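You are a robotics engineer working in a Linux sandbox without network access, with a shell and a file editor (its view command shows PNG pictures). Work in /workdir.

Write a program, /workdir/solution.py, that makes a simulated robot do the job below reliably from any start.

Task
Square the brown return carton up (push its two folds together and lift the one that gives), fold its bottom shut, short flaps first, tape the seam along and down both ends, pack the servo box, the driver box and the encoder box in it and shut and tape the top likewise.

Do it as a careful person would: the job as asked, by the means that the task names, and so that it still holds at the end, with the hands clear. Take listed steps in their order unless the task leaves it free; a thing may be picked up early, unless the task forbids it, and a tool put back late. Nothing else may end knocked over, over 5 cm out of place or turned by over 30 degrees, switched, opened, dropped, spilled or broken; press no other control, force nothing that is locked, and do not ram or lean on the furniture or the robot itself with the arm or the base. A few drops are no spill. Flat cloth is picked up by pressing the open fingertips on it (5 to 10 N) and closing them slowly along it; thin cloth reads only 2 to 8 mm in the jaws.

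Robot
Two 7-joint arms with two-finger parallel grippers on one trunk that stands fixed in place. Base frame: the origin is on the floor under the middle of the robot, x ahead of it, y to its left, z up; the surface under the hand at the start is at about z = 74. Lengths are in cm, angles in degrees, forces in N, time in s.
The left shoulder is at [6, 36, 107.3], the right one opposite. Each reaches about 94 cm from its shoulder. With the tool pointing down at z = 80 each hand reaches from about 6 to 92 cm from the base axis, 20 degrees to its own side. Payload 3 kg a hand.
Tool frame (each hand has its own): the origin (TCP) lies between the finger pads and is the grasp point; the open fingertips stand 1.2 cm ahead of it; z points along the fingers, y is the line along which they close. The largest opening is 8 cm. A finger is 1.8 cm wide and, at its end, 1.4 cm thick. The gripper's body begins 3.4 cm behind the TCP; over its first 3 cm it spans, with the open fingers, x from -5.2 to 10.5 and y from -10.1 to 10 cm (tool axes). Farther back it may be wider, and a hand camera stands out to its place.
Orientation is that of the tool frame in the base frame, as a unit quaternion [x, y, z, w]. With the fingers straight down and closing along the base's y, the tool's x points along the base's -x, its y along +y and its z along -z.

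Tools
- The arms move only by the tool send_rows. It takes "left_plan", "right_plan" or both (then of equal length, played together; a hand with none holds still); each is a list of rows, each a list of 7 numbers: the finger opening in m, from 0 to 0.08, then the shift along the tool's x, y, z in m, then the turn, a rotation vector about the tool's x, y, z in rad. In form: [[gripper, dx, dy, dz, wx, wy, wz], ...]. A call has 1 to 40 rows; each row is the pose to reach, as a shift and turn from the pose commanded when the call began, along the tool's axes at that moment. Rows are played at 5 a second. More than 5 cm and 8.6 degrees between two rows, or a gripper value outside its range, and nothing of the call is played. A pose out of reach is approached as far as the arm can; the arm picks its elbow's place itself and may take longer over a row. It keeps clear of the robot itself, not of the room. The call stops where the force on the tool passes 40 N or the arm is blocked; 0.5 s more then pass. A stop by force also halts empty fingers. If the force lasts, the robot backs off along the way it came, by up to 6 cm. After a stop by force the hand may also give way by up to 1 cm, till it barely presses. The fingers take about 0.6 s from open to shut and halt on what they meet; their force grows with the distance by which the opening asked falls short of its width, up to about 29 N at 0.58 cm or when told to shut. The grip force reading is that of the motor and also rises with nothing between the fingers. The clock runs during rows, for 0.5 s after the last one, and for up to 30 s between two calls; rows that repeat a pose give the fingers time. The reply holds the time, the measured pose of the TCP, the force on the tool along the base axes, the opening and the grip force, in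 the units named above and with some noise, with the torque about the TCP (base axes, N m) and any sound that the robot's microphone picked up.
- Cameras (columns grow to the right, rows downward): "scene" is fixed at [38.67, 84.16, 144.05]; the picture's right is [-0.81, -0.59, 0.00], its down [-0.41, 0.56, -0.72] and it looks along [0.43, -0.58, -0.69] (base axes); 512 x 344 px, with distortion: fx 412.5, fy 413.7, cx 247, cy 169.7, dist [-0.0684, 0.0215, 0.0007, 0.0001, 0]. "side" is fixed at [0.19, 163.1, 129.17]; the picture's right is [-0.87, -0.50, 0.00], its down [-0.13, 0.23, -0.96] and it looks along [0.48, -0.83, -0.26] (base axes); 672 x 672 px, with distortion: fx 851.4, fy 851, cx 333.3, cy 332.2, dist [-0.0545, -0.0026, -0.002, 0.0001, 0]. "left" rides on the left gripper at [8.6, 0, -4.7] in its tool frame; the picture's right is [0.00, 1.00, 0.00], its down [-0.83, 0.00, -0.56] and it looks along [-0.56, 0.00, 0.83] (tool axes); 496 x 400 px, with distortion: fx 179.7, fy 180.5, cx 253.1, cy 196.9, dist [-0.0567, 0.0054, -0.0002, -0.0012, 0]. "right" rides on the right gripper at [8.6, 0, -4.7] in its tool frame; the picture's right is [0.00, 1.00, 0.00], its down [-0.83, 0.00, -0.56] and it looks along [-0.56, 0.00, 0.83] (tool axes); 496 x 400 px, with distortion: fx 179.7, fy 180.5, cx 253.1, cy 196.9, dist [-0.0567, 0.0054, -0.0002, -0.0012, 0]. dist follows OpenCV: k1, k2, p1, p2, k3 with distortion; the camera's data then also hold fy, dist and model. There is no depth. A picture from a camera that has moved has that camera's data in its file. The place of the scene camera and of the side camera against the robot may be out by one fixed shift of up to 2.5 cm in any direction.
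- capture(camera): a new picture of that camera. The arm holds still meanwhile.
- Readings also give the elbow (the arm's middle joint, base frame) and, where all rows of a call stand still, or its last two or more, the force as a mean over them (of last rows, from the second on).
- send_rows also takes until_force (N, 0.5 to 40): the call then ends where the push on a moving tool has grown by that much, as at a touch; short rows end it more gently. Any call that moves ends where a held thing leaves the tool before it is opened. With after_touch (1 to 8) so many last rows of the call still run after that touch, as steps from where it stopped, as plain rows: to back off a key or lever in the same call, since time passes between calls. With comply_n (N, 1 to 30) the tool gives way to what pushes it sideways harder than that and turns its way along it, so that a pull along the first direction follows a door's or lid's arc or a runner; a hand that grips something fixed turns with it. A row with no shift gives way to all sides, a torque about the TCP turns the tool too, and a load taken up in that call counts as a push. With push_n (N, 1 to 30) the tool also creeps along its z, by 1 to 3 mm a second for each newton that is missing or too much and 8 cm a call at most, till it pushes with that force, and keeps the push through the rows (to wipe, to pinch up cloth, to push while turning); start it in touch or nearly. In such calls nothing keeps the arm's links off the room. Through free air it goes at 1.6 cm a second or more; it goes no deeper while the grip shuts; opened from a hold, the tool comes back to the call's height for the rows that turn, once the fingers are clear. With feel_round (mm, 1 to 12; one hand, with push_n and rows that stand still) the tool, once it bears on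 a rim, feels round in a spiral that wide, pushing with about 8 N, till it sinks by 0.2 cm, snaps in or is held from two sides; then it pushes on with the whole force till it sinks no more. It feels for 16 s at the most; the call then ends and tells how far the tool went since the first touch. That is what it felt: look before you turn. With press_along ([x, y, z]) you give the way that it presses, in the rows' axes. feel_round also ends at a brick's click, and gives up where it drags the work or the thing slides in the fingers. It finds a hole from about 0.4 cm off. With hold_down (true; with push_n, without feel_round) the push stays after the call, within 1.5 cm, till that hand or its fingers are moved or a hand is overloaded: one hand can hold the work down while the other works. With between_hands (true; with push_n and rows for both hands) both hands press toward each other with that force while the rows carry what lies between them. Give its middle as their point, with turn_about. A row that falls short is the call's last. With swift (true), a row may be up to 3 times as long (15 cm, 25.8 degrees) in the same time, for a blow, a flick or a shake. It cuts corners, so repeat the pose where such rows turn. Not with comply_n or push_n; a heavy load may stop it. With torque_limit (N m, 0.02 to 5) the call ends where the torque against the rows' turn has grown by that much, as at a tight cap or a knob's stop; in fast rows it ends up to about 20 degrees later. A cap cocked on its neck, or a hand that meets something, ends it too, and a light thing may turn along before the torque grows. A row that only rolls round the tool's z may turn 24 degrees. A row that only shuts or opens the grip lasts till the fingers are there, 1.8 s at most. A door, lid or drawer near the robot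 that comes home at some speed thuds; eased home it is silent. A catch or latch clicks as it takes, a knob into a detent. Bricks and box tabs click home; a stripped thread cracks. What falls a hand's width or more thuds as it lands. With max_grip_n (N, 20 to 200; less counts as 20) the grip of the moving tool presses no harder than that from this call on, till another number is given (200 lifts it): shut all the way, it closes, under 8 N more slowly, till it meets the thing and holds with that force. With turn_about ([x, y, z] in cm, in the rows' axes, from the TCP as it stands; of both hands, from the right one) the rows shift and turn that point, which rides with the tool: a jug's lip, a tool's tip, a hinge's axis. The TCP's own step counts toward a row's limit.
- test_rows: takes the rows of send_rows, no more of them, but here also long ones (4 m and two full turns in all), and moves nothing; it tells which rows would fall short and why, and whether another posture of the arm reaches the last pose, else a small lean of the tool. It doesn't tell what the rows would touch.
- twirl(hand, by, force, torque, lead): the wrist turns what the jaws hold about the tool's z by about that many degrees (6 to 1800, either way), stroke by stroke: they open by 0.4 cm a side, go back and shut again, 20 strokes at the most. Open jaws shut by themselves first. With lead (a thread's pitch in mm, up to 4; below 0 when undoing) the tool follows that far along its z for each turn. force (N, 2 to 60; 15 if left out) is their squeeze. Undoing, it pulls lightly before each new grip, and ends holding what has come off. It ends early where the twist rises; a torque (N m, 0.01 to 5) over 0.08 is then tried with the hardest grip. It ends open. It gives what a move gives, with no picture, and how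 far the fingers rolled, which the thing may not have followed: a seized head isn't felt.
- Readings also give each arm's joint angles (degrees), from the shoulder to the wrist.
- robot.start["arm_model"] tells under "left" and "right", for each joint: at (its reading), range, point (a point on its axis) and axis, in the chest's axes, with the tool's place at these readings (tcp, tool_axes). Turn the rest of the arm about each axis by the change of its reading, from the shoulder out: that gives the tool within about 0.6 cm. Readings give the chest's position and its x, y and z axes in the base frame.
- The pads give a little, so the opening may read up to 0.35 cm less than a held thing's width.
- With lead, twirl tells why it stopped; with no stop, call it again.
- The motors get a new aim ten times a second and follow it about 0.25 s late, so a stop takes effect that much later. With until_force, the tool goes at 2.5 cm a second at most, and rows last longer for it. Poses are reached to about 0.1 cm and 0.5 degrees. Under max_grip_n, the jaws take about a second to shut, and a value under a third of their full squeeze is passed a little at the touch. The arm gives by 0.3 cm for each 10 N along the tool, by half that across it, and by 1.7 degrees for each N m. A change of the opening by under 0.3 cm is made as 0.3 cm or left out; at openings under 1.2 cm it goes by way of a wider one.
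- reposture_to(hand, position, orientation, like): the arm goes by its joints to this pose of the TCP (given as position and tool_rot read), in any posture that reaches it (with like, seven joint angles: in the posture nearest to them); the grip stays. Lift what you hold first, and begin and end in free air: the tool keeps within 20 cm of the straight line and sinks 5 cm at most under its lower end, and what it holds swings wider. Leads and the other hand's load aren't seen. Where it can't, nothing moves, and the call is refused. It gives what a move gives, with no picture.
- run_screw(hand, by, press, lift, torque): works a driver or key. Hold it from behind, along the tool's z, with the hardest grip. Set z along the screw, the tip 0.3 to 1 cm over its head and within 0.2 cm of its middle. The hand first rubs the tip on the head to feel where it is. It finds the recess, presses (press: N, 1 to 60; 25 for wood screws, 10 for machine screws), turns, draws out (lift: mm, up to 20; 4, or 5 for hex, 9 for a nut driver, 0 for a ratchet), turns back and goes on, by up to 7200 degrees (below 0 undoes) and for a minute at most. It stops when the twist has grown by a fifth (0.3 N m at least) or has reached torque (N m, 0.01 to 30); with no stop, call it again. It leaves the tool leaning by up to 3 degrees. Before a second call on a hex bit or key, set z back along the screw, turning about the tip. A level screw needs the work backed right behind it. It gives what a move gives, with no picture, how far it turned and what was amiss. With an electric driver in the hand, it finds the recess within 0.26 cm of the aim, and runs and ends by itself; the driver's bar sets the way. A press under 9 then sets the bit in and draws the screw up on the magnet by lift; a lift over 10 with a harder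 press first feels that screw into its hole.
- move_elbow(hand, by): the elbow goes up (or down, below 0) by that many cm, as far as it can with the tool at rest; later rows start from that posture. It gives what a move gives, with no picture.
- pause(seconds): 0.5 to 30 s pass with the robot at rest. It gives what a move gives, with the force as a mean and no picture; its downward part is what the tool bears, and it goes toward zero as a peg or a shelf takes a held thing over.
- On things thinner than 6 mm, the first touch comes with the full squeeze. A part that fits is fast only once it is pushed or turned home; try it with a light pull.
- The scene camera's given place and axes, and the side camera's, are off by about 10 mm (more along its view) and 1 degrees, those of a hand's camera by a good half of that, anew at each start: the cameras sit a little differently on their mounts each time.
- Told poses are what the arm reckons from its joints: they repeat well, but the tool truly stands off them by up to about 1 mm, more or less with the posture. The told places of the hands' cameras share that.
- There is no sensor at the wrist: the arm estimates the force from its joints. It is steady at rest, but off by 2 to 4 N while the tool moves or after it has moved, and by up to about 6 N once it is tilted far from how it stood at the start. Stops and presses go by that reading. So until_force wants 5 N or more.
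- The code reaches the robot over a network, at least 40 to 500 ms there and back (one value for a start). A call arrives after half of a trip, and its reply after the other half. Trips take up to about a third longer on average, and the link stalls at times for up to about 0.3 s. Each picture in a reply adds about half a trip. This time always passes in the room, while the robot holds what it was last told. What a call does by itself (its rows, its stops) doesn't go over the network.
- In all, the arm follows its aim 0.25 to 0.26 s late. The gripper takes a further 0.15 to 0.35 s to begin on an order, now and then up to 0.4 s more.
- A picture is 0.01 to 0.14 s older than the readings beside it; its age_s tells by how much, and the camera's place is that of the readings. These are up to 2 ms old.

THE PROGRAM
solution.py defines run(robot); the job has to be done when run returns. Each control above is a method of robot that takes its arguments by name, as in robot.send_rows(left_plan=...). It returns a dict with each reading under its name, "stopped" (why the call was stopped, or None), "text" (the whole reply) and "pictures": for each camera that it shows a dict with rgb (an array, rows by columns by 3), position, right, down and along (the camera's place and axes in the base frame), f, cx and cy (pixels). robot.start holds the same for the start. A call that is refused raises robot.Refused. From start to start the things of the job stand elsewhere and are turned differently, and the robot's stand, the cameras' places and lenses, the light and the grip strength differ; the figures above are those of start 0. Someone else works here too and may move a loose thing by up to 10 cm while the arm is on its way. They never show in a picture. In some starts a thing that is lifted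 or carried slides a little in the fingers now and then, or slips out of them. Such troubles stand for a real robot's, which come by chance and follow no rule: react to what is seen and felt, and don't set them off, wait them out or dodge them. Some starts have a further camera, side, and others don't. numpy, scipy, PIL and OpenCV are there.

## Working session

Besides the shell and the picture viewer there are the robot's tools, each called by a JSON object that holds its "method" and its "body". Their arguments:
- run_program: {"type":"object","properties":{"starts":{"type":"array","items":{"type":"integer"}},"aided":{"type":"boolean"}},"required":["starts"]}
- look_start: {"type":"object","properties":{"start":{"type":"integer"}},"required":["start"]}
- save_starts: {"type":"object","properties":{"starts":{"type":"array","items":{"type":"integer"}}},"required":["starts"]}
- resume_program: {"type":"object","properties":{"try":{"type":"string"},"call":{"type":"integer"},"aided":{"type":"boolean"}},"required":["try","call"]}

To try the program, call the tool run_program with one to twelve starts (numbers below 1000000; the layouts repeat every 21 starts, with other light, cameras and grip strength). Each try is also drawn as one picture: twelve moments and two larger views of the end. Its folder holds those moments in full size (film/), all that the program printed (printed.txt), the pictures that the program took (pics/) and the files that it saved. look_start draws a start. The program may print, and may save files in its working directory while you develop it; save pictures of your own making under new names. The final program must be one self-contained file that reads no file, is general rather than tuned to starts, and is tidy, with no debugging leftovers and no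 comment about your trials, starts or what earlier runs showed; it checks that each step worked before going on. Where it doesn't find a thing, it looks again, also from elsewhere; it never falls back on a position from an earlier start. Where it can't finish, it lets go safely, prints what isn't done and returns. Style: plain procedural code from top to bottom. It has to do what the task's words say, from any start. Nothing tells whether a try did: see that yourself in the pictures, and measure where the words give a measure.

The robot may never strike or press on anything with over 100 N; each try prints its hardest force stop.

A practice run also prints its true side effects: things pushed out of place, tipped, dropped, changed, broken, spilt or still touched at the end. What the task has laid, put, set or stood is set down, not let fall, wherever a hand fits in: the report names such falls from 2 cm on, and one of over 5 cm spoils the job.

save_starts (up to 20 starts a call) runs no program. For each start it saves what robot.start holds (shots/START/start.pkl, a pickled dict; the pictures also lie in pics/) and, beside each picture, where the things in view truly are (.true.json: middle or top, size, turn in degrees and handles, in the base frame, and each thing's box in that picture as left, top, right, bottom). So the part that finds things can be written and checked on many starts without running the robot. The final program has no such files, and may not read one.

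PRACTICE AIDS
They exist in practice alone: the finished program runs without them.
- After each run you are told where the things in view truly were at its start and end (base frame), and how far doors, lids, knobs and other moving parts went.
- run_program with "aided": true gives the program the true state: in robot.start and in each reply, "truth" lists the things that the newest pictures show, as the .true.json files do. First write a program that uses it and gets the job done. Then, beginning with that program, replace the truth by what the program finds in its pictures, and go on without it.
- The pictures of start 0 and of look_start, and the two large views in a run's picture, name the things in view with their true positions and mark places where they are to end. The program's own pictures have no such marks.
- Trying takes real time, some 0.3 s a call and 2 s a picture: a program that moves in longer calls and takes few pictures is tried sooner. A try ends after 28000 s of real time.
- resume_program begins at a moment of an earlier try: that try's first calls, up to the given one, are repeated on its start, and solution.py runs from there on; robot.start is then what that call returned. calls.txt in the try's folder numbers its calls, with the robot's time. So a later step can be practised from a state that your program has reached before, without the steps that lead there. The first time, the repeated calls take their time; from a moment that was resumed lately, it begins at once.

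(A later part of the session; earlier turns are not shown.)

```bash
cd /workdir; sed -n 295,640p src/c_job.py
```

```text
# ------------------------------------------------------------------ squaring and turning the carton

SLIT, AJAR = 2.0, 15.0    # angles between the walls: of the flat carton, and of one that is barely open


def drag_flat():
    """Slides the flat carton to the site, with its bottom flaps toward the robot."""
    for _ in range(8):
        flat = find(FLAT)
        turn = wrapped(-90 - flat.yaw)
        if abs(turn) < 4 and np.linalg.norm(flat.centre - now.site) < 1.5:
            return flat
        end = DOWN if turn > -100 else turned(Z, 180) @ DOWN
        start = turned(Z, -turn) @ end
        travel('left', tips_at(at_height(flat.centre, TABLE + 2.8), start), TABLE + 14)
        if not move('left', tips_at(at_height(flat.centre, TABLE), start), until_force=6):
            raise Trouble('the flat carton was not felt')
        height = now.pose['left'][0][2] - 0.4
        on_the_way = [(at_height(now.site, height), start)] if abs(turn) > 40 else []
        move('left', (at_height(flat.centre, height), start), *on_the_way, (at_height(now.site, height), end),
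             step=1.5, turn=4)
        move('left', shifted(now.pose['left'], 12 * Z))
        now.seen[FLAT] = thing_at(now.site, -90.0)
    raise Trouble('the flat carton would not slide to its place')


def on_folds(corner, e, angle, gap, opened):
    """Both hands at the folds of the tube when it is open by that angle, with that gap at each.

    corner is the right hinge of the wall on the table, and e points to the right along that wall.
    A flat tube only gives where fingertips' edges bear on it at the height of its hinges. If it had
    already been opened a little, the right fingers bear on it with their sides, and if farther, end on.
    """
    tip_up = np.interp(angle, [85, 100, 135], [0, 8, 22])
    to_left = LENGTH * (Z * sin(tip_up) - e * cos(tip_up))
    to_right = WIDTH * (e * cos(angle - tip_up) + Z * sin(angle - tip_up))
    line = unit(to_right - to_left)
    left_axes = leaning(-e, np.interp(angle, [10, 50, 75, 100, 135], [6, 20, 26, 42, 62]), -e)
    left = corner + to_left + np.interp(angle, [30, 90], [-0.04, 0.8]) * (1 - tip_up / 22) * Z
    left += FINGER_WIDTH / 2 * left_axes[:, 0] - gap * (e if angle < 50 else line)
    right_axes = leaning(e, 60 if opened > AJAR else 12, -e)
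    edge = -FINGER_WIDTH / 2 * right_axes[:, 0] - (0.14 if opened <= SLIT else 0.7) * Z
    right = corner + to_right + (0.2 * line if opened > AJAR else edge) + gap * line
    return tips_at(left, left_axes), tips_at(right, right_axes)


def feel_table(hand, pose):
    """Touches the table under that pose; tells how much higher it lies than reckoned."""
    lowest = (pose[0] + TIP * pose[1][:, 2])[2] - FINGER_WIDTH / 2 * abs(pose[1][2, 0])
    touching = shifted(pose, (TABLE - lowest) * Z)
    move(hand, shifted(touching, 0.5 * Z), step=1.5)
    touched = move(hand, shifted(touching, -0.6 * Z), step=0.07, until_force=6)
    error = measured(hand)[0][2] - touching[0][2]
    move(hand, shifted(touching, (error + 0.3) * Z))
    if not touched or abs(error) > 0.45:
        raise Trouble('the table was not felt beside the fold')
    return error


def push_folds(centre, e, opened, most, least):
    """Pushes the folds together until the tube is open by most, and follows them back to least."""
    def hands(angle, gap):
        slid = WIDTH * (cos(opened) - cos(np.clip(angle, opened, max(opened, 60))))
        poses = on_folds(corner + slid * e, e, angle, gap, opened)
        return [shifted(pose, error * Z) for pose, error in zip(poses, errors)]

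    def sweep(start, end):
        move_both(*[hands(angle, np.interp(angle, [10, 40, 90], [-0.75, -0.6, -0.3]))
                    for angle in np.linspace(start, end, int(abs(end - start) / 3) + 2)[1:]])

    def squeeze():
        return (force('right') - force('left') - free) @ e / 2

    corner = at_height(centre, TABLE + BOARD) + e * (LENGTH - WIDTH * cos(opened)) / 2
    errors = [0.0, 0.0]
    rest_both()
    now.opening.update(left=4.0, right=4.0)
    travel_both(both_shifted(hands(opened, 1.8), 5 * Z), TABLE + 16 + WIDTH * sin(opened))
    errors = [feel_table(hand, pose) if hand == 'left' or opened <= SLIT else 0.0
              for hand, pose in zip(HANDS, hands(opened, 1.8))]
    move_both(hands(opened, 1.2), step=1.3 if opened > AJAR else 0.3)
    free = force('right') - force('left')
    angle = opened + 6
    move_both(hands(opened, -0.55), hands(angle, -0.75), step=0.2)
    if opened <= AJAR:
        first = squeeze()
        if first < 4:
            raise Trouble('the folds were not felt')
        sweep(angle, 26)
        angle = 26
        if squeeze() > first + 5:
            sweep(angle, opened)
            move_both(hands(opened, 1.5), step=0.5)
            raise Trouble('the folds did not give')
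    expect('open')
    sweep(angle, most)
    if most > 90:
        take(now.robot.pause(seconds=20))    # the creases set
    sweep(most, least)
    left, right = hands(least - 16, 2.5)
    move_both((shifted(left, 2 * Z), shifted(right, 3 * Z)), step=1)


def square_up():
    """Lifts the fold that gives, then bends the creases past square so that the tube stays open."""
    for _ in range(5):
        tube = now.carton and find_carton()
        opened = 90 + tube.shear if tube else SLIT
        if opened > 74:
            return
        if opened > AJAR:
            push_folds(tube.centre, -tube.along, opened, 135, 86)
        elif opened > 6:
            push_folds(tube.centre, -tube.along, opened, 66, 30)
        else:
            now.carton = None
            flat = drag_flat()
            push_folds(flat.centre, flat.along, SLIT, 66, 30)
    raise Trouble('the carton sprang back')


def roll_over(carton, start, end, rolls, lean=8.0, opening=4.0, lift=5.0):
    """Holds the carton between both hands at its short walls and rolls it a quarter turn away from the robot.

    start and end are the places of the middle between the hands before and after; it ends square to the robot.
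    """
    def hands(middle, half, roll):
        along = heading(np.interp(roll, rolls, [carton.yaw, 90]))
        return [tips_at(middle + out * (half + FINGER_WIDTH / 2 * sin(lean)),
                        turned(along, roll) @ leaning(out, 90 - lean, Z)) for out in (along, -along)]

    half = LENGTH / 2 + BOARD
    now.opening.update(left=opening, right=opening)
    travel_both(hands(start + 12 * Z, half + 3.5, rolls[0]))
    move_both(hands(start, half + 2.5, rolls[0]), step=3)
    move_both(hands(start, half + 0.8, rolls[0]), step=0.6)
    before = force('left') - force('right')
    for squeeze in np.arange(0.1, 1.4, 0.2):
        move_both(hands(start, half - squeeze, rolls[0]), step=0.4)
        if (force('left') - force('right') - before) @ carton.along / 2 > 7:
            break
    else:
        raise Trouble('the carton was not felt between the hands')
    move_both(*[hands(start + (end + Z - start) * k + Z * lift * sin(180 * k) ** 0.6, half - squeeze,
                      np.interp(k, [0.05, 0.9], rolls)) for k in np.linspace(0, 1, 25)[1:]])
    move_both(hands(end, half - squeeze, rolls[1]), step=0.3)
    move_both(hands(end, half + 2.5, rolls[1]), step=0.7)
    move_both(hands(end + 14 * Z, half + 4, rolls[1]))


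def check_state(state):
    if find_carton().state != state:
        raise Trouble('the carton did not roll over')


def stand_bottom_up():
    """Rolls the open tube onto the edges of its top flaps."""
    tube = find_carton()
    if tube.state == 'open':
        expect('bottom', UNFOLDED)
        roll_over(tube, at_height(tube.centre, TABLE + 10), at_height(now.site + 2.63 * X, TABLE + 11.6), (-45, 45))
    check_state('bottom')


def lay_on_wall():
    """Rolls the carton onto a long wall, with its taped bottom away from the robot."""
    carton = find_carton()
    if carton.state == 'bottom':
        expect('half shut')
        roll_over(carton, at_height(carton.centre - 2.6 * carton.across, TABLE + 11.6), at_height(now.site, TABLE + 10),
                  (-45, 45))
    check_state('half shut')


def packing_place():
    """Here the right hand reaches into the carton's middle, and the left hand to its far flap."""
    return now.site - 0.8 * X - 3 * Y


def stand_upright():
    """Rolls the carton on, onto its taped bottom."""
    carton = find_carton()
    if carton.state == 'half shut':
        expect('top', UNFOLDED, packing_place())
        roll_over(carton, at_height(carton.centre - 1.6 * carton.across, TABLE + 10.9),
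                  at_height(packing_place() + 3.5 * X, TABLE + 6.9), (-78, 12), lean=14, opening=2.5, lift=3.5)
    check_state('top')


# ------------------------------------------------------------------ the flaps

def on_flap(hinge, out, fold, lean, radius, camera_side, faces=(-FINGER_WIDTH / 2, FINGER_WIDTH / 2), board=BOARD):
    """The pose in which a finger bears from the side out on a flap that is folded in by that angle.

    faces tells how far the finger's outer and inner face lie inward of the tool's axis.
    """
    up_flap, off_flap = Z * cos(fold) - out * sin(fold), out * cos(fold) + Z * sin(fold)
    up_finger, inward = Z * cos(lean) + out * sin(lean), Z * sin(lean) - out * cos(lean)
    outer, inner = faces
    if fold < -lean:
        tips = FLAP * up_flap - (FLAP - radius) * up_finger - inner * inward
    elif fold < 90 - lean:
        tips = radius * up_flap - inner * inward
    else:
        tips = (radius - inner + outer) * up_flap - outer * inward
    return tips_at(hinge + board * off_flap + tips, leaning(out, lean, camera_side))


def arc(start, end):
    return np.linspace(start, end, int(abs(end - start) / 6) + 2)


def fold_short_flaps(carton, most):
    """Bends both short flaps in past square, each with the inner finger of an open hand."""
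    flaps = hinges(carton, carton.state, short=True)
    start = min(*carton.folds[:2], 10) - 8

    def hands(fold, gap=0.0):
        return [shifted(on_flap(hinge, out, fold, np.interp(fold, [120, 170], [20, 3]),
                                np.interp(fold, [-30, 0], [5.2, 4.4]), -carton.across,
                                faces=(4.0, 4.0 + FINGER_THICKNESS)), gap * out) for hinge, out in flaps]

    now.opening.update(left=8.0, right=8.0)
    travel_both(hands(start, 1.5))
    move_both(*[hands(fold) for fold in arc(start, most)], step=1)
    if carton.state == 'bottom':
        take(now.robot.pause(seconds=8))    # the creases set
    move_both(*[hands(fold) for fold in arc(most, 50)], step=1.5)
    move_both(both_shifted(hands(50), 8 * Z))


def on_long_flap(hand, carton, end, fold, gap=0.0):
    """The left hand on the far long flap, or the right on the near one, when that is folded in by that angle."""
    hinge, out = hinges(carton, end, short=False)[HANDS.index(hand)]
    lean = np.interp(fold, [-45, 20, 80], [-8, 5, 22]) if hand == 'left' else np.interp(fold, [0, 60], [42, 52])
    radius = 5.0 if hand == 'left' else np.interp(fold, [20, 55], [5.2, 5.9])
    return shifted(on_flap(hinge, out, fold, lean, radius, out), gap * out)


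def fold_long_flaps_together(carton):
    def hands(fold, gap=0.0):
        return [on_long_flap(hand, carton, 'bottom', fold, gap) for hand in HANDS]

    now.opening.update(left=8.0, right=8.0)
    travel_both(hands(0, 1.8))
    move_both(*[hands(fold) for fold in arc(0, 45)], step=0.8)
    move_both(*[hands(fold) for fold in arc(45, 92)], step=0.8)
    move_both(*[hands(fold) for fold in arc(92, 30)], step=1.5)
    move_both(both_shifted(hands(30), 6 * Z))


def fold_long_flaps_in_turn(carton):
    """The left hand holds both short flaps down while the right folds the near flap; then the far one."""
    far, near = np.minimum(carton.folds[2:], 10) - 8
    hold = tips_at(at_height(carton.centre + 4.6 * carton.across, RIM['top'] - 0.6), tool_axes(-Z, carton.across))
    now.opening.update(left=8.0, right=8.0)
    travel_both([shifted(hold, 7.6 * Z), on_long_flap('right', carton, 'top', near, 1.5)], RIM['top'] + 12)
    move('left', hold, step=0.8)
    move('right', *[on_long_flap('right', carton, 'top', fold) for fold in arc(near, 92)], step=1)
    move('left', shifted(hold, 3.6 * Z), step=1.5)
    travel('left', on_long_flap('left', carton, 'top', far, 1.5), RIM['top'] + 9)
    move('left', *[on_long_flap('left', carton, 'top', fold) for fold in arc(far, 92)], step=1)
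    move_both(*[[on_long_flap(hand, carton, 'top', fold) for hand in HANDS] for fold in arc(92, 25)], step=1.5)
    move_both(both_shifted([now.pose[hand] for hand in HANDS], 6 * Z))


def shut_end(short_most, short_rest, short_least, fold_long_flaps):
    """Folds the short flaps in, so far that they rest low enough for the long ones to pass, and then those."""
    carton = find_carton()
    if max(carton.folds[2:]) < 18:
        expect_folds((short_rest, short_rest, *carton.folds[2:]))
        fold_short_flaps(carton, short_most)
        carton = find_carton()
        if min(carton.folds[:2]) < short_least:
            raise Trouble('the short flaps did not stay in')
    expect_folds(FOLDED)
    fold_long_flaps(carton)
    if min(find_carton().folds[2:]) < 18:
        raise Trouble('the long flaps did not stay in')


def inside_flap(hand, carton, short, spread):
    """The pose in which that hand's fingers bear from inside on its flap when it is spread by that angle."""
    hinge, out = hinges(carton, 'top', short)[HANDS.index(hand)]
    lean, radius = (18, 5.3) if short else (22, 5.9) if hand == 'left' else (30, 5.2)
    hinge = hinge + (0 if short else 4.5 * SIDE[hand]) * carton.along
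    return on_flap(hinge, -out, spread, -np.interp(spread, [20, 110], [lean, 0]),
                   np.interp(spread, [30, 100], [radius, 4.4]), out, board=0.0)


def brace_wall(hand, carton, short):
    """Hooks the fingers over the wall under that hand's flap and draws the carton back; tells where it is then."""
    def inside(carton):
        hinge, out = hinges(carton, 'top', short)[HANDS.index(hand)]
        return tips_at(hinge + (0 if short else 2.5 * SIDE[hand]) * carton.along - 1.3 * Z - out, leaning(out, 8, out))

    out = hinges(carton, 'top', short)[HANDS.index(hand)][1]
    home = thing_at(carton.centre + max((packing_place() - carton.centre) @ out - 1, 0.5) * out, 90.0)
    travel(hand, shifted(inside(carton), -out), RIM['top'] + 11)
    move(hand, inside(home), step=0.6, turn=3)
    return home


def spread_flaps(carton, short, most):
    """Bends two opposite flaps outward against each other; where one is open already, that hand braces the carton."""
    def sweep(start, end, step):
        follow(step, **{hand: [drawn_in(hand, inside_flap(hand, carton, short, spread), 1.028)
                               for spread in arc(start, end)] for hand in hands})

    pair = slice(0, 2) if short else slice(2, 4)
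    hands = [hand for hand, fold in zip(HANDS, carton.folds[pair]) if fold > -35]
    if hands:
        folds = np.array(carton.folds)
        folds[pair] = SPREAD[pair]
        expect_folds(folds)
        rest_both()
        if len(hands) == 1:
            carton = brace_wall(HANDS[hands == ['left']], carton, short)
            expect('top', folds, carton.centre, carton.yaw)
        for hand in hands:
            travel(hand, inside_flap(hand, carton, short, -12), RIM['top'] + 11)
        sweep(-12, most, 1)
        sweep(most, most - 80, 1.5)
    carton = find_carton()
    if max(carton.folds[pair]) > -35:
        raise Trouble('the top flaps did not stay open')
    return carton


def open_top():
    """Bends the top flaps outward, so that a hand gets down to the rim."""
    spread_flaps(spread_flaps(find_carton(), True, 138), False, 108)


# ------------------------------------------------------------------ taping

TAPE_YAW = 170.0
TAPE_PLACES = [-14.1, -11.9, *range(-9, 10, 2), 11.9, 14.1]    # from the seam's middle, and on down the end walls


def gun_waiting(lift=0.0):
    """Here the gun is low over the table, and both it and the right arm are clear of the carton's way."""
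    return shifted(gun_grip(GUN_WAITS), (6.6 + lift) * Z)
```

```bash
cd /workdir; cat src/a_base.py; sed -n 826,918p src/c_job.py
```

```text
"""Squares up the return carton, tapes its bottom, packs the three boxes and tapes its top.

Lengths are in cm, angles in degrees, forces in N; places are in the base frame.
A pose is a pair: the place of the TCP and the matrix of the tool's axes.
"""
import itertools
import math
from functools import partial
from types import SimpleNamespace

import cv2
import numpy as np
from scipy.ndimage import map_coordinates, maximum_filter
from scipy.optimize import least_squares
from scipy.spatial.transform import Rotation

X, Y, Z = np.eye(3)
HANDS = ('left', 'right')
SIDE = {'left': 1, 'right': -1}
SHOULDER = {'left': np.array([6.0, 36.0, 107.3]), 'right': np.array([6.0, -36.0, 107.3])}
REST = {'left': np.array([58.0, 46.0, 106.0]), 'right': np.array([58.0, -25.0, 106.0])}
DOWN = np.diag([-1.0, 1.0, -1.0])
TIP = 1.2                # the fingertips stand this far ahead of the TCP
FINGER_WIDTH, FINGER_THICKNESS = 1.8, 1.4
TABLE = 74.0
SITE_Y = 18.0            # both hands reach the work here

# The carton: hinge to hinge, and the thickness of its board.
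LENGTH, WIDTH, WALL, FLAP, BOARD = 20.0, 14.0, 9.1, 7.15, 0.37
# Height of the long flaps' hinges; those of the short flaps lie one board lower.
RIM = {'bottom': TABLE + 16.2, 'top': TABLE + 9.3}
FLOOR = TABLE + 0.8
BOXES = {'servo box': (10.5, 5.2, 4.2), 'driver box': (8.5, 4.6, 3.0), 'encoder box': (8.0, 5.0, 3.4)}

now = SimpleNamespace()    # what is known of the robot and of the things; see begin


class Trouble(Exception):
    """A step did not work."""


# ------------------------------------------------------------------ geometry

def sin(degrees):
    return math.sin(math.radians(degrees))


def cos(degrees):
    return math.cos(math.radians(degrees))


def unit(vector):
    return np.asarray(vector, float) / np.linalg.norm(vector)


def turned(axis, degrees):
    return Rotation.from_rotvec(unit(axis) * math.radians(degrees)).as_matrix()


def heading(yaw):
    return np.array([cos(yaw), sin(yaw), 0.0])


def yaw_of(vector):
    return math.degrees(math.atan2(vector[1], vector[0]))


def wrapped(angle, period=360.0):
    return (angle + period / 2) % period - period / 2


def at_height(point, height):
    return np.array([point[0], point[1], height], float)


def tool_axes(fingers, camera_side):
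    """Tool axes with the fingers pointing that way and the hand's camera on that side."""
    z = unit(fingers)
    x = unit(camera_side - z * (camera_side @ z))
    return np.column_stack([x, np.cross(z, x), z])


def leaning(wrist_side, lean, camera_side):
    """Tool axes with the fingers down and the wrist leaning over toward wrist_side."""
    return tool_axes(-Z * cos(lean) - wrist_side * sin(lean), camera_side)


def tips_at(point, axes):
    """The pose with those axes that has the fingertips at that point."""
    return point - TIP * axes[:, 2], axes


def shifted(pose, shift):
    return pose[0] + shift, pose[1]


def lean_and_spin(hand, pose, wrist=-45.0):
    """Splits the tool's turn into a lean and a spin about the vertical, with the last joint near that angle."""
    turn = Rotation.from_matrix(pose[1] @ DOWN)
    _, _, z, w = turn.as_quat()
    near = yaw_of(pose[0] - SHOULDER[hand]) + wrist * SIDE[hand]
    spin = near + wrapped(2 * math.degrees(math.atan2(z, w)) - near)
    return (turn * Rotation.from_rotvec(-Z * math.radians(spin))).as_rotvec(), spin


def stretch(hand, pose):
    """How far the wrist is from the shoulder, 1 being about as far as the arm reaches."""
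    flange = pose[0] - 21.0 * pose[1][:, 2] - SHOULDER[hand]
    along = flange @ pose[1][:, 2]
    return math.hypot(np.linalg.norm(flange - along * pose[1][:, 2]) - 8.8, along) / 69.5


def within_reach(hand, pose):
    """Whether the arm reaches that pose with its last joint inside its range."""
    wrist = SIDE[hand] * (lean_and_spin(hand, pose)[1] - yaw_of(pose[0] - 21.0 * pose[1][:, 2] - SHOULDER[hand]))
    return stretch(hand, pose) < 1 and -198 < wrist < 108


def drawn_in(hand, pose, most=1.01):
    """That pose, brought toward the shoulder if it stretches the arm by more than that."""
    while stretch(hand, pose) > most:
        pose = shifted(pose, 0.2 * unit(SHOULDER[hand] - pose[0]))
    return pose


# ------------------------------------------------------------------ motion

def take(reply):
    """Keeps the readings and the sounds of a reply."""
    now.readings.update(reply)
    for line in reply['text'].splitlines():
        if line.startswith('heard:'):
            now.heard += [sound.strip() for sound in line[6:].split(',')]
    return reply


def measured(hand):
    return (np.array(now.readings[hand + '_position'], float),
            Rotation.from_quat(now.readings[hand + '_tool_rot']).as_matrix())


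def force(hand):
    return np.array(now.readings[hand + '_force'], float)


def check_held():
    for hand, held in now.held.items():
        if now.readings[hand + '_opening'] < held.width - 1:
            raise Trouble('the %s slipped out of the fingers' % held.name)


def corners(hand, poses):
    """Place, lean and spin, as one vector, of the present pose and of each of the given ones."""
    lean, spin = lean_and_spin(hand, now.pose[hand], now.readings[hand + '_joint angles'][6])
    vectors = [np.r_[now.pose[hand][0], lean, spin]]
    for pose in poses:
        lean, within_range = lean_and_spin(hand, pose)
        change = wrapped(within_range - spin)
        spin = spin + change if abs(change) < 30 else within_range
        vectors.append(np.r_[pose[0], lean, spin])
    return np.array(vectors)


def follow(step=4.0, turn=8.0, until_force=None, **waypoints):
    """Moves the named hands together through their lists of poses; tells whether a touch ended it."""
    ways = {hand: corners(hand, poses) for hand, poses in waypoints.items()}
    legs = np.diff(list(ways.values()), axis=1)
    turns = np.degrees(np.linalg.norm(legs[..., 3:6], axis=2)) + abs(legs[..., 6])
    counts = np.maximum(np.linalg.norm(legs[..., :3], axis=2) / step, turns / turn).max(axis=0)
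    counts = np.maximum(1, np.ceil(counts - 1e-6)).astype(int)
    paths = {}
    for hand, way in ways.items():
        rows = np.vstack([np.linspace(way[i], way[i + 1], count + 1)[1:] for i, count in enumerate(counts)])
        paths[hand] = [(row[:3], Rotation.from_rotvec(row[3:6]).as_matrix() @ turned(Z, row[6]) @ DOWN) for row in rows]
    options = {'until_force': until_force} if until_force else {}
    for first in range(0, counts.sum(), 40):
        plans = {}
        for hand, path in paths.items():
            place, axes = now.pose[hand]
            plans[hand + '_plan'] = [
                [now.opening[hand] / 100, *map(float, axes.T @ (pose[0] - place) / 100),
                 *map(float, Rotation.from_matrix(axes.T @ pose[1]).as_rotvec())] for pose in path[first:first + 40]]
            now.pose[hand] = path[first:first + 40][-1]
        stopped = take(now.robot.send_rows(**plans, **options))['stopped']
        short = [hand for hand in paths if np.linalg.norm(measured(hand)[0] - now.pose[hand][0]) > 2.0]
        if stopped or short:
            now.pose.update({hand: measured(hand) for hand in paths})
            if until_force and stopped:
                return True
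            raise Trouble(stopped or 'the %s hand fell short of its place' % short[0])
        check_held()
    return False


def move(hand, *poses, **options):
    return follow(**{hand: poses}, **options)


def move_both(*pairs, **options):
    follow(left=[pair[0] for pair in pairs], right=[pair[1] for pair in pairs], **options)


def both_shifted(pair, shift):
    return [shifted(pose, shift) for pose in pair]


def set_jaws(hand, opening, max_grip=200):
    now.opening[hand] = opening
    take(now.robot.send_rows(**{hand + '_plan': [[opening / 100, 0, 0, 0, 0, 0, 0]] * 2}, max_grip_n=max_grip))
    return now.readings[hand + '_opening']


def over_the_top(hand, pose, height):
    """Waypoints: straight up, across at that height or more, and down to the pose."""
    now.pose[hand] = measured(hand)
    raised = [(at_height(place, max(place[2], height)), axes) for place, axes in (now.pose[hand], pose)]
    return [drawn_in(hand, corner) for corner in raised] + [pose]


def travel(hand, pose, height=102.0):
    move(hand, *over_the_top(hand, pose, height))


def travel_both(pair, height=102.0):
    follow(**{hand: over_the_top(hand, pose, height) for hand, pose in zip(HANDS, pair)})


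def place_elbow(hand, outward=0.0):
    """Brings an elbow that has strayed to one side back over the arm, or swung outward from there by that angle."""
    swing = -SIDE[hand] * outward
    if abs(now.readings[hand + '_joint angles'][2] - swing) < 20:
        return
    place, axes = now.pose[hand]
    bearing = yaw_of(place - SHOULDER[hand])
    wrist = SIDE[hand] * (lean_and_spin(hand, now.pose[hand])[1] - bearing)
    try:
        reply = take(now.robot.reposture_to(hand=hand, position=place.tolist(),
                                            orientation=Rotation.from_matrix(axes).as_quat().tolist(),
                                            like=[bearing - swing, 25.0, swing, 95.0, -swing, 60.0, wrist]))
    except now.robot.Refused:
        return
    now.pose[hand] = measured(hand)
    if reply['stopped']:
        raise Trouble(reply['stopped'])


def rest(hand):
    now.opening[hand] = 8.0
    travel(hand, (REST[hand], DOWN))
    place_elbow(hand)


def rest_both():
    now.opening.update(left=8.0, right=8.0)
    travel_both([(REST[hand], DOWN) for hand in HANDS])
    for hand in HANDS:
        place_elbow(hand)


# ------------------------------------------------------------------ the job

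def back_off():
    """Brings both hands up and out of the way after a trouble; a box that is still held goes back to its place."""
    now.broken_off = True
    if now.carton and now.carton.views:
        expect_folds(now.carton.folds)
    for hand in HANDS:
        now.pose[hand] = measured(hand)
        if hand in now.held and shut_jaws(hand, now.held[hand].name) < now.held[hand].width - 1:
            name = now.held.pop(hand).name
            now.fallen.add(name)
            now.seen[name] = thing_at(now.pose[hand][0], 0.0)
    for hand in HANDS:
        if hand not in now.held:
            rest(hand)
    for hand, held in list(now.held.items()):
        if held.name != GUN:
            put_down(hand, held.pose, 18.0)
            rest(hand)
        elif now.pose[hand][1][2, 2] > -0.85:    # the gun is raised for taping
            wait_with_gun(shifted(now.pose[hand], 12 * Z), gun_waiting(20))


def steps():
    return [
        ('finding the table and the things', find_table),
        *[('moving the %s aside' % name, partial(move_aside, name)) for name in BOXES],
        ('laying the tape gun ready', park_gun),
        ('squaring the carton up', square_up),
        ('standing it bottom up', stand_bottom_up),
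        ('folding its bottom shut', partial(shut_end, 170, 92, 78, fold_long_flaps_together)),
        ('taping its bottom', lambda: tape_seam('bottom', gun_park())),
        ('laying it on its wall', lay_on_wall),
        ('standing it upright', stand_upright),
        ('opening its top', open_top),
        *[('packing the ' + name, partial(pack, name)) for name in BOXES],
        ('folding its top shut', partial(shut_end, 140, 58, 48, fold_long_flaps_in_turn)),
        ('taping its top', lambda: tape_seam('top', now.gun_home)),
    ]


def let_go():
    """Sets down whatever is still held and takes the hands out of the way."""
    for hand, held in list(now.held.items()):
        put_down(hand, gun_grip(GUN_WAITS) if held.name == GUN and now.carton else held.pose, 6.6)
    for hand in HANDS:
        rest(hand)


def attempt(name, step):
    """Runs a step, and after any fault backs off and runs it again; tells whether it got done."""
    for tries in range(5):
        try:
            if tries:
                back_off()
            step()
            return True
        except Exception as fault:
            print('While %s: %s' % (name, fault))
    return False


def begin(robot):
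    now.robot = robot
    now.readings = dict(robot.start)
    now.heard = []
    now.pose = {hand: measured(hand) for hand in HANDS}     # as last commanded
    now.opening = {hand: 8.0 for hand in HANDS}
    now.mount = {hand: np.zeros(6) for hand in HANDS}       # how far each camera sits off its told place
    now.edge = now.site = None                              # the table's front edge, and the middle of the work
    now.seen = {}                                           # where each loose thing is to be looked for
    now.held = {}                                           # what each hand holds
    now.fallen = set()                                      # the things that have slipped out of the fingers
    now.gun_home = None                                     # where the gun lay when it was first taken
    now.carton = None                                       # the opened carton, as seen or as expected
    now.broken_off = False                                  # whether a move was broken off since it was seen
    now.taped = set()                                       # its ends that bear tape
    now.bare = {}                                           # at each end, the places that still lack tape
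    now.packed = {}                                         # the boxes in it


def run(robot):
    begin(robot)
    job = steps()
    while job and attempt(*job[0]):
        job.pop(0)
    if job:
        attempt('backing off', back_off)
    attempt('letting go', let_go)
    print('Not done: ' + '; '.join(name for name, _ in job) if job else 'The carton is packed and taped.')
```

```bash
cd /workdir; cat src/b_model.py; sed -n 150,322p src/b_things.py; cat dev/drv.py dev/sm
```

```text
# ------------------------------------------------------------------ fitting shapes to pictures
# A shape is a function that gives blocks in a thing's own frame, each a corner and three edges.
# A fit is a vector: x, y and yaw of that frame, then the arguments of the shape.

def block(x, y, z):
    """An upright block between those pairs of limits."""
    return np.vstack([[x[0], y[0], z[0]], np.diag([x[1] - x[0], y[1] - y[0], z[1] - z[0]])])


def placed(shape, fit):
    """The shape's blocks in the base frame."""
    blocks = np.array(shape(*fit[3:]), float) @ turned(Z, fit[2]).T
    blocks[:, 0, :2] += fit[:2]
    return blocks


def outline(view, blocks, spacing):
    """Marks along the edges that the view shows: their blocks, their places in them and their edges' axes."""
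    inverse = np.linalg.inv(blocks[:, 1:])
    eyes = np.einsum('bi,bij->bj', view.eye - blocks[:, 0], inverse)
    sizes = np.linalg.norm(blocks[:, 1:], axis=2)
    marks = []
    for number, axis, first, second in itertools.product(range(len(blocks)), range(3), (0, 1), (0, 1)):
        others = [(axis + 1) % 3, (axis + 2) % 3]
        facing = sum((eyes[number, other] - side) * (side - 0.5) > 0 for other, side in zip(others, (first, second)))
        if sizes[number, axis] > 0.8 and (facing == 1 or facing == 2 and sizes[number].min() > 1):
            count = math.ceil(sizes[number, axis] / spacing)
            marks += [(number, axis, *np.roll([(k + 0.5) / count, first, second], axis)) for k in range(count)]
    marks = np.array(marks)
    points = on_blocks(blocks, marks)[0]
    starts = np.einsum('mbi,bij->mbj', points[:, None] - blocks[:, 0], inverse)
    inset = np.minimum(0.05 / sizes, 0.49)
    crossings = (np.array([inset, 1 - inset])[:, None] - starts) / (eyes - starts + 1e-9)
    hidden = np.maximum(crossings.min(axis=0).max(axis=2), 0) < np.minimum(crossings.max(axis=0).min(axis=2), 1)
    return marks[~hidden.any(axis=1) & (values_at(view.clear, pixels(view, points)) > 0)]


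def on_blocks(blocks, marks):
    """The places of the marks and the directions of their edges."""
    numbers, axes = marks[:, :2].astype(int).T
    edges = blocks[numbers, 1 + axes]
    return (blocks[numbers, 0] + np.einsum('mi,mij->mj', marks[:, 2:], blocks[numbers, 1:]),
            edges / np.linalg.norm(edges, axis=1)[:, None])


def normals_at(view, points, directions):
    """The normals of edges in the picture, and the pixels to a cm along them."""
    ahead = (pixels(view, points + 0.1 * directions) - pixels(view, points)) * 10
    return 1j * ahead / (abs(ahead) + 1e-9), abs(ahead)


def support(views, shape, fit, split=0):
    """How well the pictures' edges agree with the shape's, from about 0 for chance to 1.

    With split, the blocks before that number and the others are judged apart, and the worse part counts.
    """
    blocks, agreement, length = placed(shape, fit), np.zeros(2), np.zeros(2)
    for view in views:
        marks = outline(view, blocks, 0.7)
        points, directions = on_blocks(blocks, marks)
        normals, scale = normals_at(view, points, directions)
        parts = np.array([marks[:, 0] >= split, marks[:, 0] < split]) * scale
        agreement += parts @ (values_at(view.lines, pixels(view, points)) / normals ** 2).real
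        length += parts.sum(axis=1)
    return min((agreement / np.maximum(length, 150))[:2 if split else 1])


def settle(views, shape, fit, spread):
    """Pulls a fit onto the nearest edges in the pictures; spread tells how far each of its numbers may stray."""
    start = fit = np.array(fit, float)
    for reach in (5.0, 3.5, 2.5, 2.0):
        blocks, aims = placed(shape, fit), []
        offsets = np.arange(-reach, reach + 0.1, 0.5)
        for view in views:
            marks = outline(view, blocks, 0.6)
            points, directions = on_blocks(blocks, marks)
            normals, scale = normals_at(view, points, directions)
            across = pixels(view, points)[:, None] + normals[:, None] * offsets
            edges = map_coordinates(view.edges, [across.imag, across.real], order=1)
            profile = np.sqrt(np.maximum((edges / normals[:, None] ** 2).real, 0))
            before, peak, after = profile[:, :-2], profile[:, 1:-1], profile[:, 2:]
            merit = (peak > before) * (peak >= after) * peak / (peak + 0.05) * np.exp(-(offsets[1:-1] / reach) ** 2)
            best = np.arange(len(marks)), merit.argmax(axis=1)
            nudge = 0.25 * (after - before)[best] / np.maximum((2 * peak - before - after)[best], 1e-9)
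            aims.append((view, marks, across[:, 1:-1][best] + np.clip(nudge, -0.3, 0.3) * normals, normals,
                         merit[best] ** 2 * scale / 5))

        def errors(fit):
            blocks = placed(shape, fit)
            misses = [((pixels(view, on_blocks(blocks, marks)[0]) - spots) / normals).real / (0.25 * reach)
                      for view, marks, spots, normals, _ in aims]
            return np.concatenate([np.sqrt(aim[4] * np.log1p(miss ** 2)) * np.sign(miss)
                                   for aim, miss in zip(aims, misses)] + [(fit - start) / spread])

        fit = least_squares(errors, fit, x_scale=spread, max_nfev=12).x
    return fit


def search(views, shape, guess, reach, turns, keep=4):
    """The likeliest fits within reach of the guess in x and y, turned by one of those angles from it."""
    xs, ys = (np.arange(-extent, extent + 0.1, 0.6) for extent in np.broadcast_to(reach, 2))
    shifts = np.stack(np.meshgrid(xs, ys, [0.0], indexing='ij'), axis=-1).astype(np.float32)
    scores = np.zeros((len(turns), len(xs), len(ys)))
    for view in views:
        lines = cv2.GaussianBlur(view.lines.real, (0, 0), 1.5) + 1j * cv2.GaussianBlur(view.lines.imag, (0, 0), 1.5)
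        for score, turn in zip(scores, turns):
            blocks = placed(shape, np.r_[guess[:2], guess[2] + turn, guess[3:]])
            points, directions = on_blocks(blocks, outline(view, blocks, 2.0))
            normals, scale = normals_at(view, points, directions)
            score += (values_at(lines, pixels(view, shifts + points)) @ (scale / normals ** 2)).real
    peaks = np.argwhere(scores == maximum_filter(scores, 5))
    peaks = peaks[np.argsort(-scores[tuple(peaks.T)])[:keep]]
    return [np.r_[guess[0] + xs[i], guess[1] + ys[j], guess[2] + turns[k], guess[3:]] for k, i, j in peaks]


def best_fit(views, shape, guesses, spread, split=0):
    """The support and the fit of that guess which settles best."""
    fits = [settle(views, shape, guess, spread) for guess in guesses]
    return max(((support(views, shape, fit, split), fit) for fit in fits), key=lambda pair: pair[0])


def survey(shift=0.0):
    """Pictures of the whole table from both hands."""
    rest_both()
    views = []
    for pair in SURVEY:
        move_both([looking(np.add(eye, [0, shift, abs(shift)]), target) for eye, target in pair])
        views += [photo(hand) for hand in HANDS]
    rest_both()
    return views


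def find_table():
    """Calibrates both cameras, finds the table's front edge and chooses the site of the work."""
    def edge():
        return [block((0, 0.02), (-35, 45), (TABLE - 0.02, TABLE))]

    views = survey()
    for hand in HANDS:
        calibrate([view for view in views if view.hand == hand])
    guesses = search(views, edge, np.array([55.0, SITE_Y, 0.0]), (11.4, 0), np.arange(-6, 7), keep=3)
    score, fit = best_fit(views, edge, guesses, [1, 0.01, 2])
    if score < 0.3:
        raise Trouble("the table's edge was not seen")
    now.edge, now.site = fit[0], np.array([fit[0] + 9.5, SITE_Y, 0.0])
    for name in TOPS:
        spot(views, name)


def hand_for(place):
    return 'left' if place[1] > SITE_Y else 'right'


def look_down(hand, place, back, up, bearing=0.0):
    """A picture of that place from so far back toward the shoulder, or round from there, and so far up."""
    target = at_height(place, TABLE + 2)
    away = heading(yaw_of(target - SHOULDER[hand]) + bearing)
    poses = [looking(target - (back + more) * away + up * Z, target) for more in range(30)]
    now.opening[hand] = 8.0
    travel(hand, next((pose for pose in poses if within_reach(hand, pose)), poses[-1]))
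    return photo(hand)


def find(name):
    """Looks closely at a thing where it was last seen, and over the whole table when it is not there."""
    back, up = (9, 18) if name in BOXES else (12, 25)
    for shift in (0, 0, 3, -3):
        if name in now.seen:
            expected = now.seen.pop(name).centre
            hand = {GUN: 'right', FLAT: 'left'}.get(name) or hand_for(expected)
            views = [look_down(hand, expected, back, up, bearing) for bearing in (-45 * SIDE[hand], 0)]
            thing = spot(views, name, expected)
            if thing and np.linalg.norm(thing.centre - expected) < 6:
                return thing
        if name not in now.seen:
            spot(survey(shift), name)
    raise Trouble('the %s was not found' % name)


def hinges(carton, end, short):
    """The hinge's middle and the outward direction of the left hand's flap and of the right hand's."""
    out, half = (carton.along, LENGTH / 2) if short else (carton.across, WIDTH / 2)
    middle = at_height(carton.centre, RIM[end] - BOARD * short)
    return [(middle + half * out, out), (middle - half * out, -out)]


def carton_shape(state):
    """The carton lying on a long wall, open or with its far end shut, or standing with its bottom or top up."""
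    half_x, half_y = LENGTH / 2 + BOARD, WIDTH / 2 + BOARD

    def lying(shear):
        far_end = DEPTH if state == 'open' else WALL / 2 + BOARD
        body = block((-half_x, half_x), (-far_end, DEPTH), (TABLE, TABLE + 2 * half_y))
        body[0, 0] -= WIDTH / 2 * sin(shear)
        body[3] = WIDTH * X * sin(shear) + (WIDTH * cos(shear) + 2 * BOARD) * Z
        return [body]

    def standing(shear, *folds):
        blocks = [block((-half_x, half_x), (-half_y, half_y), (TABLE, RIM[state]))]
        flaps = [flap for short in (True, False) for flap in hinges(thing_at(0 * X, 0), state, short)]
        for (hinge, out), fold, length in zip(flaps, folds, (WIDTH, WIDTH, LENGTH, LENGTH)):
            side = np.cross(Z, out) * (length - 0.5)
            blocks.append([hinge - side / 2, side, FLAP * (Z * cos(fold) - out * sin(fold)),
                           BOARD * (out * cos(fold) + Z * sin(fold))])
        return np.array(blocks) @ np.array([X, Y + X * sin(shear), Z])

    return standing if state in RIM else lying


def fit_carton(views, expected, reach):
    """The carton in that state, within reach of where it is expected, with its shear and the folds of its flaps."""
    def refolded(fit):
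        for i in range(4, len(fit)):
            options = [np.r_[fit[:i], fold, fit[i + 1:]] for fold in np.arange(-78, 105 if i < 6 else 60, 6)]
            fit = max(options, key=lambda fit: support(views, shape, fit) - 4e-4 * abs(fit[i] - folds[i - 4]))
        return fit

    state, shape, folds = expected.state, carton_shape(expected.state), expected.folds
    if state in now.taped:
        shape, folds = lambda shear: carton_shape(state)(shear, *SHUT), ()
    spread = [2, 2, 10, 2 if state in RIM else 8] + [15] * len(folds)
    fits = []
    for shear in range(-87, 15, 6) if state == 'open' else [0]:
        fits += search(views, shape, np.r_[expected.centre[:2], expected.yaw, shear, folds], reach,
                       np.arange(-reach, reach + 1) * 4, keep=3)
    fits = sorted(fits, key=lambda fit: -support(views, shape, fit))[:5]
    for _ in range(2):
        score, fit = best_fit(views, shape, map(refolded, fits), spread)
        fits = [fit]
    return thing_at(fit, fit[2], shear=fit[3], folds=fit[4:], score=score, views=views, state=state)


def carton_views(carton, round_by):
    """Two pictures from opposite corners; the left hand takes both where the right cannot take one."""
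    centre, yaw, top = carton.centre, carton.yaw, RIM.get(carton.state, TABLE + 11)
    target = at_height(centre, (TABLE + top) / 2 + 2)
    offsets = [(-17, 21), (-17, -21)] if yaw < 130 else [(-20, 15), (12, 21)]
    both_hands = yaw < 130 and 'right' not in now.held
    if both_hands:
        round_by += np.clip(yaw - 90, -20, 25)
    eyes = [at_height(centre, top + 22) + turned(Z, round_by) @ [*offset, 0] for offset in offsets]
    now.opening['left'] = 8.0
    if both_hands:
        now.opening['right'] = 8.0
        travel_both([looking(eye, target) for eye in eyes])
        return [photo(hand) for hand in HANDS]
    if 'right' not in now.held:
        rest('right')
    views = []
    for eye in eyes[::-1]:
        travel('left', looking(np.maximum(eye, -3.0), target))    # not too near the right arm
        views.append(photo('left'))
    return views


def expect(state, folds=(), centre=None, yaw=90.0):
    """Notes how the carton will be after the coming move: near that place, or else near the site."""
    before = now.carton if now.carton and now.carton.views else None
    now.carton = thing_at(now.site if centre is None else centre, yaw, state=state, folds=folds, views=None,
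                          before=before)


def expect_folds(folds):
    expect(now.carton.state, folds, now.carton.centre, now.carton.yaw)


def find_carton():
    """The carton as it was found last, or as it is found anew if something may have touched it since.

    After a move that was broken off it may as well be as it was before that move, or half way.
    """
    expected = now.carton
    if expected.views:
        return expected
    options = [expected]
    if now.broken_off and expected.before:
        before = expected.before
        options += [before, thing_at((before.centre + expected.centre) / 2, (before.yaw + expected.yaw) / 2,
                                     state=expected.state, folds=expected.folds)]
    for round_by, reach in ((0, 5), (15, 12), (-15, 12)):
        fits, views = [], None
        for option in options:
            if not views or np.linalg.norm(option.centre - expected.centre) > 6:
                views = carton_views(option, round_by)
            fits.append(fit_carton(views, option, reach))
            if fits[-1].score > 0.65:
                break
        carton = max(fits, key=lambda fit: fit.score)
        if carton.score > 0.45:
            now.carton, now.broken_off = carton, False
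            return carton
    raise Trouble('the carton was not found')
def run(robot):
    begin(robot)
    if STATE:
        import base64; DEV.n, keep = pickle.loads(base64.b64decode(STATE)); vars(now).update(keep)
    job = steps()
    def logged(i):
        def step():
            try: job[i][1]()
            except (Trouble, robot.Refused) as e:
                log('TROUBLE', i, DEV.n, e); DEV.tries = getattr(DEV, 'tries', 0) + 1
                if DEV.tries >= TRIES: raise RuntimeError(str(e))
                raise Trouble('%d %s' % (DEV.n, str(e)[:70]))
        return step
    try:
        for i in range(FROM, min(TO + 1, len(job))):
            DEV.tries = 0
            if not attempt(str(i), logged(i)): break
            mark(i + 1, job[i][0])
        else: print('DONE')
    except Exception as e:
        import traceback; log(traceback.format_exc()); print('END', i, repr(e)[:150])
#!/usr/bin/env python3
"""sm RUNPREFIX: short summary of the logs"""
import sys, glob, re
for d in sorted(glob.glob('/workdir/runs/%s*' % sys.argv[1])):
    try: L = open(d + '/log.txt').read().splitlines()
    except OSError: continue
    last = [l for l in L if l.startswith('####')]; out = []
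    step = 0; low = {}
    for i, l in enumerate(L):
        if l.startswith('####'): step = int(l.split()[1])
        if l.startswith('TROUBLE'): out.append('  T@%d call %s: %s' % (step, [x for x in L[:i] if x[:1].isdigit()][-1].split()[0], l[8:110]))
        if l.startswith('Traceback'): out.append('  CRASH ' + ' | '.join(L[i:][-5:])[:300])
        m = re.match(r'\s+(found inside|found|carton|pre) ([a-z]+).* s(-?\d\.\d+)', l)
        if m:
            k = ('in' if 'inside' in l else 'p' if 'pre ' in l else '') + m.group(2)[:3]; low[k] = min(low.get(k, 1), float(m.group(3)))
            e = re.search(r'err \[\s*(\S+)\s+(\S+?)\s*\] (\S+)', l)
            if e and (max(abs(float(e.group(1))), abs(float(e.group(2)))) > 0.6 or abs(float(e.group(3))) > 3.5): out.append('  E@%d' % step + l[:130])
        if re.match(r'\s+tape ', l):
            v = list(map(int, l.split()[1:])); low['wall'] = min(low.get('wall', 1), min(v[:2] + v[-2:]) / 100); low['seam'] = min(low.get('seam', 1), min(v[2:-2]) / 100)
        if re.search(r'thud|crack|crunch|tear', l): out.append('  S@%d ' % step + l[:20] + ' ' + l[-60:])
    print(d.split('/')[-1], last[-1].split()[1] + ' ' + last[-1].split()[-1] if last else '-', ' '.join('%s%.0f' % (k, 100 * v) for k, v in low.items() if v < dict(wall=.2, seam=.4, bot=.53, top=.53, ope=.53, hal=.53).get(k, .68)), 'slide %s' % max([abs(float(x)) for x in re.findall(r'sw[-\d.]+,(\S+)', ' '.join(L))] or [0]), 'slides', sum('slide_carton' in l for l in L), 'grip', max([float(l.split()[-1]) for l in L if l.startswith('   grip')] or [0]))
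    for o in out[:10]: print(o)
```

```bash
cd /workdir; sed -n '/#### 5/,/#### 6/p' runs/095_start196/log.txt | cut -c1-220 | tail -40; for d in runs/095_*; do echo $d; grep -B1 -A1 "pause" $d/log.txt | head -3 | cut -c1-200; done
```

```text
   carton open [63.86 12.37] 90 sh-72 s0.28 [] err [  0.44 -17.59] -1.1
130 carton_views:756 L49.3,28.2,105.6 F1,-1,-2 R56.3,2.1,105.6 F-1,-0,0 |   
   carton open [63.62 23.52] 91 sh-17 s0.30 [] err [ 0.2  -6.43] 0.4
   carton open [63.62 23.52] 91 sh-17 s0.30 [] err [ 0.19 -6.43] 0.4
   carton open [64.09 11.36] 92 sh-90 s0.31 [] err [  0.67 -18.59] 0.6
133 carton_views:756 L56.3,33.8,105.6 F1,-2,-1 R49.4,7.8,105.6 F-1,-1,0 |   
   carton open [64.31 11.97] 91 sh-96 s0.34 [] err [  0.89 -17.98] 0.5
   carton open [64.35 11.87] 93 sh-92 s0.36 [] err [  0.93 -18.08] 1.6
   carton open [64.31 11.97] 91 sh-96 s0.35 [] err [  0.89 -17.98] 0.5
TROUBLE 5 135 the carton was not found
136 rest:249 L58.0,46.0,106.1 F-1,-3,-0 |   
137 rest:249 R57.8,-25.0,106.0 F-2,-1,1 |   
138 carton_views:756 L52.4,31.4,105.6 F1,-2,-0 R52.5,4.5,105.5 F-2,-1,1 |   
   carton open [64.13 21.9 ] 91 sh-30 s0.29 [] err [ 0.71 -8.05] -0.4
   carton open [63.83 12.41] 90 sh-71 s0.31 [] err [  0.4  -17.55] -1.1
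   carton open [64.13 21.89] 91 sh-30 s0.29 [] err [ 0.71 -8.06] -0.4
141 carton_views:756 L49.3,28.2,105.6 F0,-2,-1 R56.2,2.2,105.6 F0,-0,0 |   
   carton open [63.61 23.51] 91 sh-17 s0.31 [] err [ 0.19 -6.44] 0.3
   carton open [63.61 23.51] 91 sh-17 s0.31 [] err [ 0.19 -6.44] 0.3
   carton open [63.61 23.51] 91 sh-17 s0.31 [] err [ 0.19 -6.44] 0.3
144 carton_views:756 L56.2,33.8,105.5 F2,-2,-1 R49.3,7.8,105.6 F-0,-2,1 |   
   carton open [64.16 11.79] 91 sh-93 s0.44 [] err [  0.74 -18.16] 0.3
   carton open [64.16 11.76] 91 sh-93 s0.44 [] err [  0.73 -18.2 ] 0.2
   carton open [64.16 11.81] 91 sh-93 s0.44 [] err [  0.74 -18.15] 0.3
TROUBLE 5 146 the carton was not found
147 rest:249 L58.0,46.0,106.1 F-1,-3,-0 |   
148 rest:249 R57.9,-24.9,105.9 F-1,-2,-0 |   
149 carton_views:756 L52.4,31.5,105.6 F2,-1,0 R52.4,4.5,105.6 F-1,-1,1 |   
   carton open [63.87 19.61] 92 sh5 s0.29 [] err [  0.44 -10.34] 1.1
   carton open [64.66 12.06] 92 sh-93 s0.29 [] err [  1.23 -17.89] 1.3
   carton open [63.99 19.56] 91 sh4 s0.30 [] err [  0.56 -10.39] 0.5
152 carton_views:756 L49.3,28.2,105.6 F-0,-2,-2 R56.3,2.2,105.6 F-1,-0,1 |   
   carton open [63.59 23.51] 91 sh-17 s0.32 [] err [ 0.17 -6.44] 0.5
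   carton open [64.56 11.62] 93 sh-92 s0.33 [] err [  1.13 -18.33] 2.3
   carton open [63.59 23.51] 91 sh-17 s0.32 [] err [ 0.17 -6.44] 0.5
155 carton_views:756 L56.3,33.8,105.5 F0,-1,-1 R49.3,7.9,105.6 F-0,-2,-0 |   
   carton open [64.29 11.98] 92 sh-96 s0.31 [] err [  0.87 -17.97] 0.6
   carton open [64.29 11.98] 92 sh-96 s0.31 [] err [  0.87 -17.97] 0.6
   carton open [64.29 11.98] 92 sh-96 s0.31 [] err [  0.87 -17.97] 0.6
TROUBLE 5 157 the carton was not found
runs/095_start180
runs/095_start181
runs/095_start182
runs/095_start183
runs/095_start184
runs/095_start185
runs/095_start186
runs/095_start190
runs/095_start192
runs/095_start196
runs/095_start197
runs/095_start199
```

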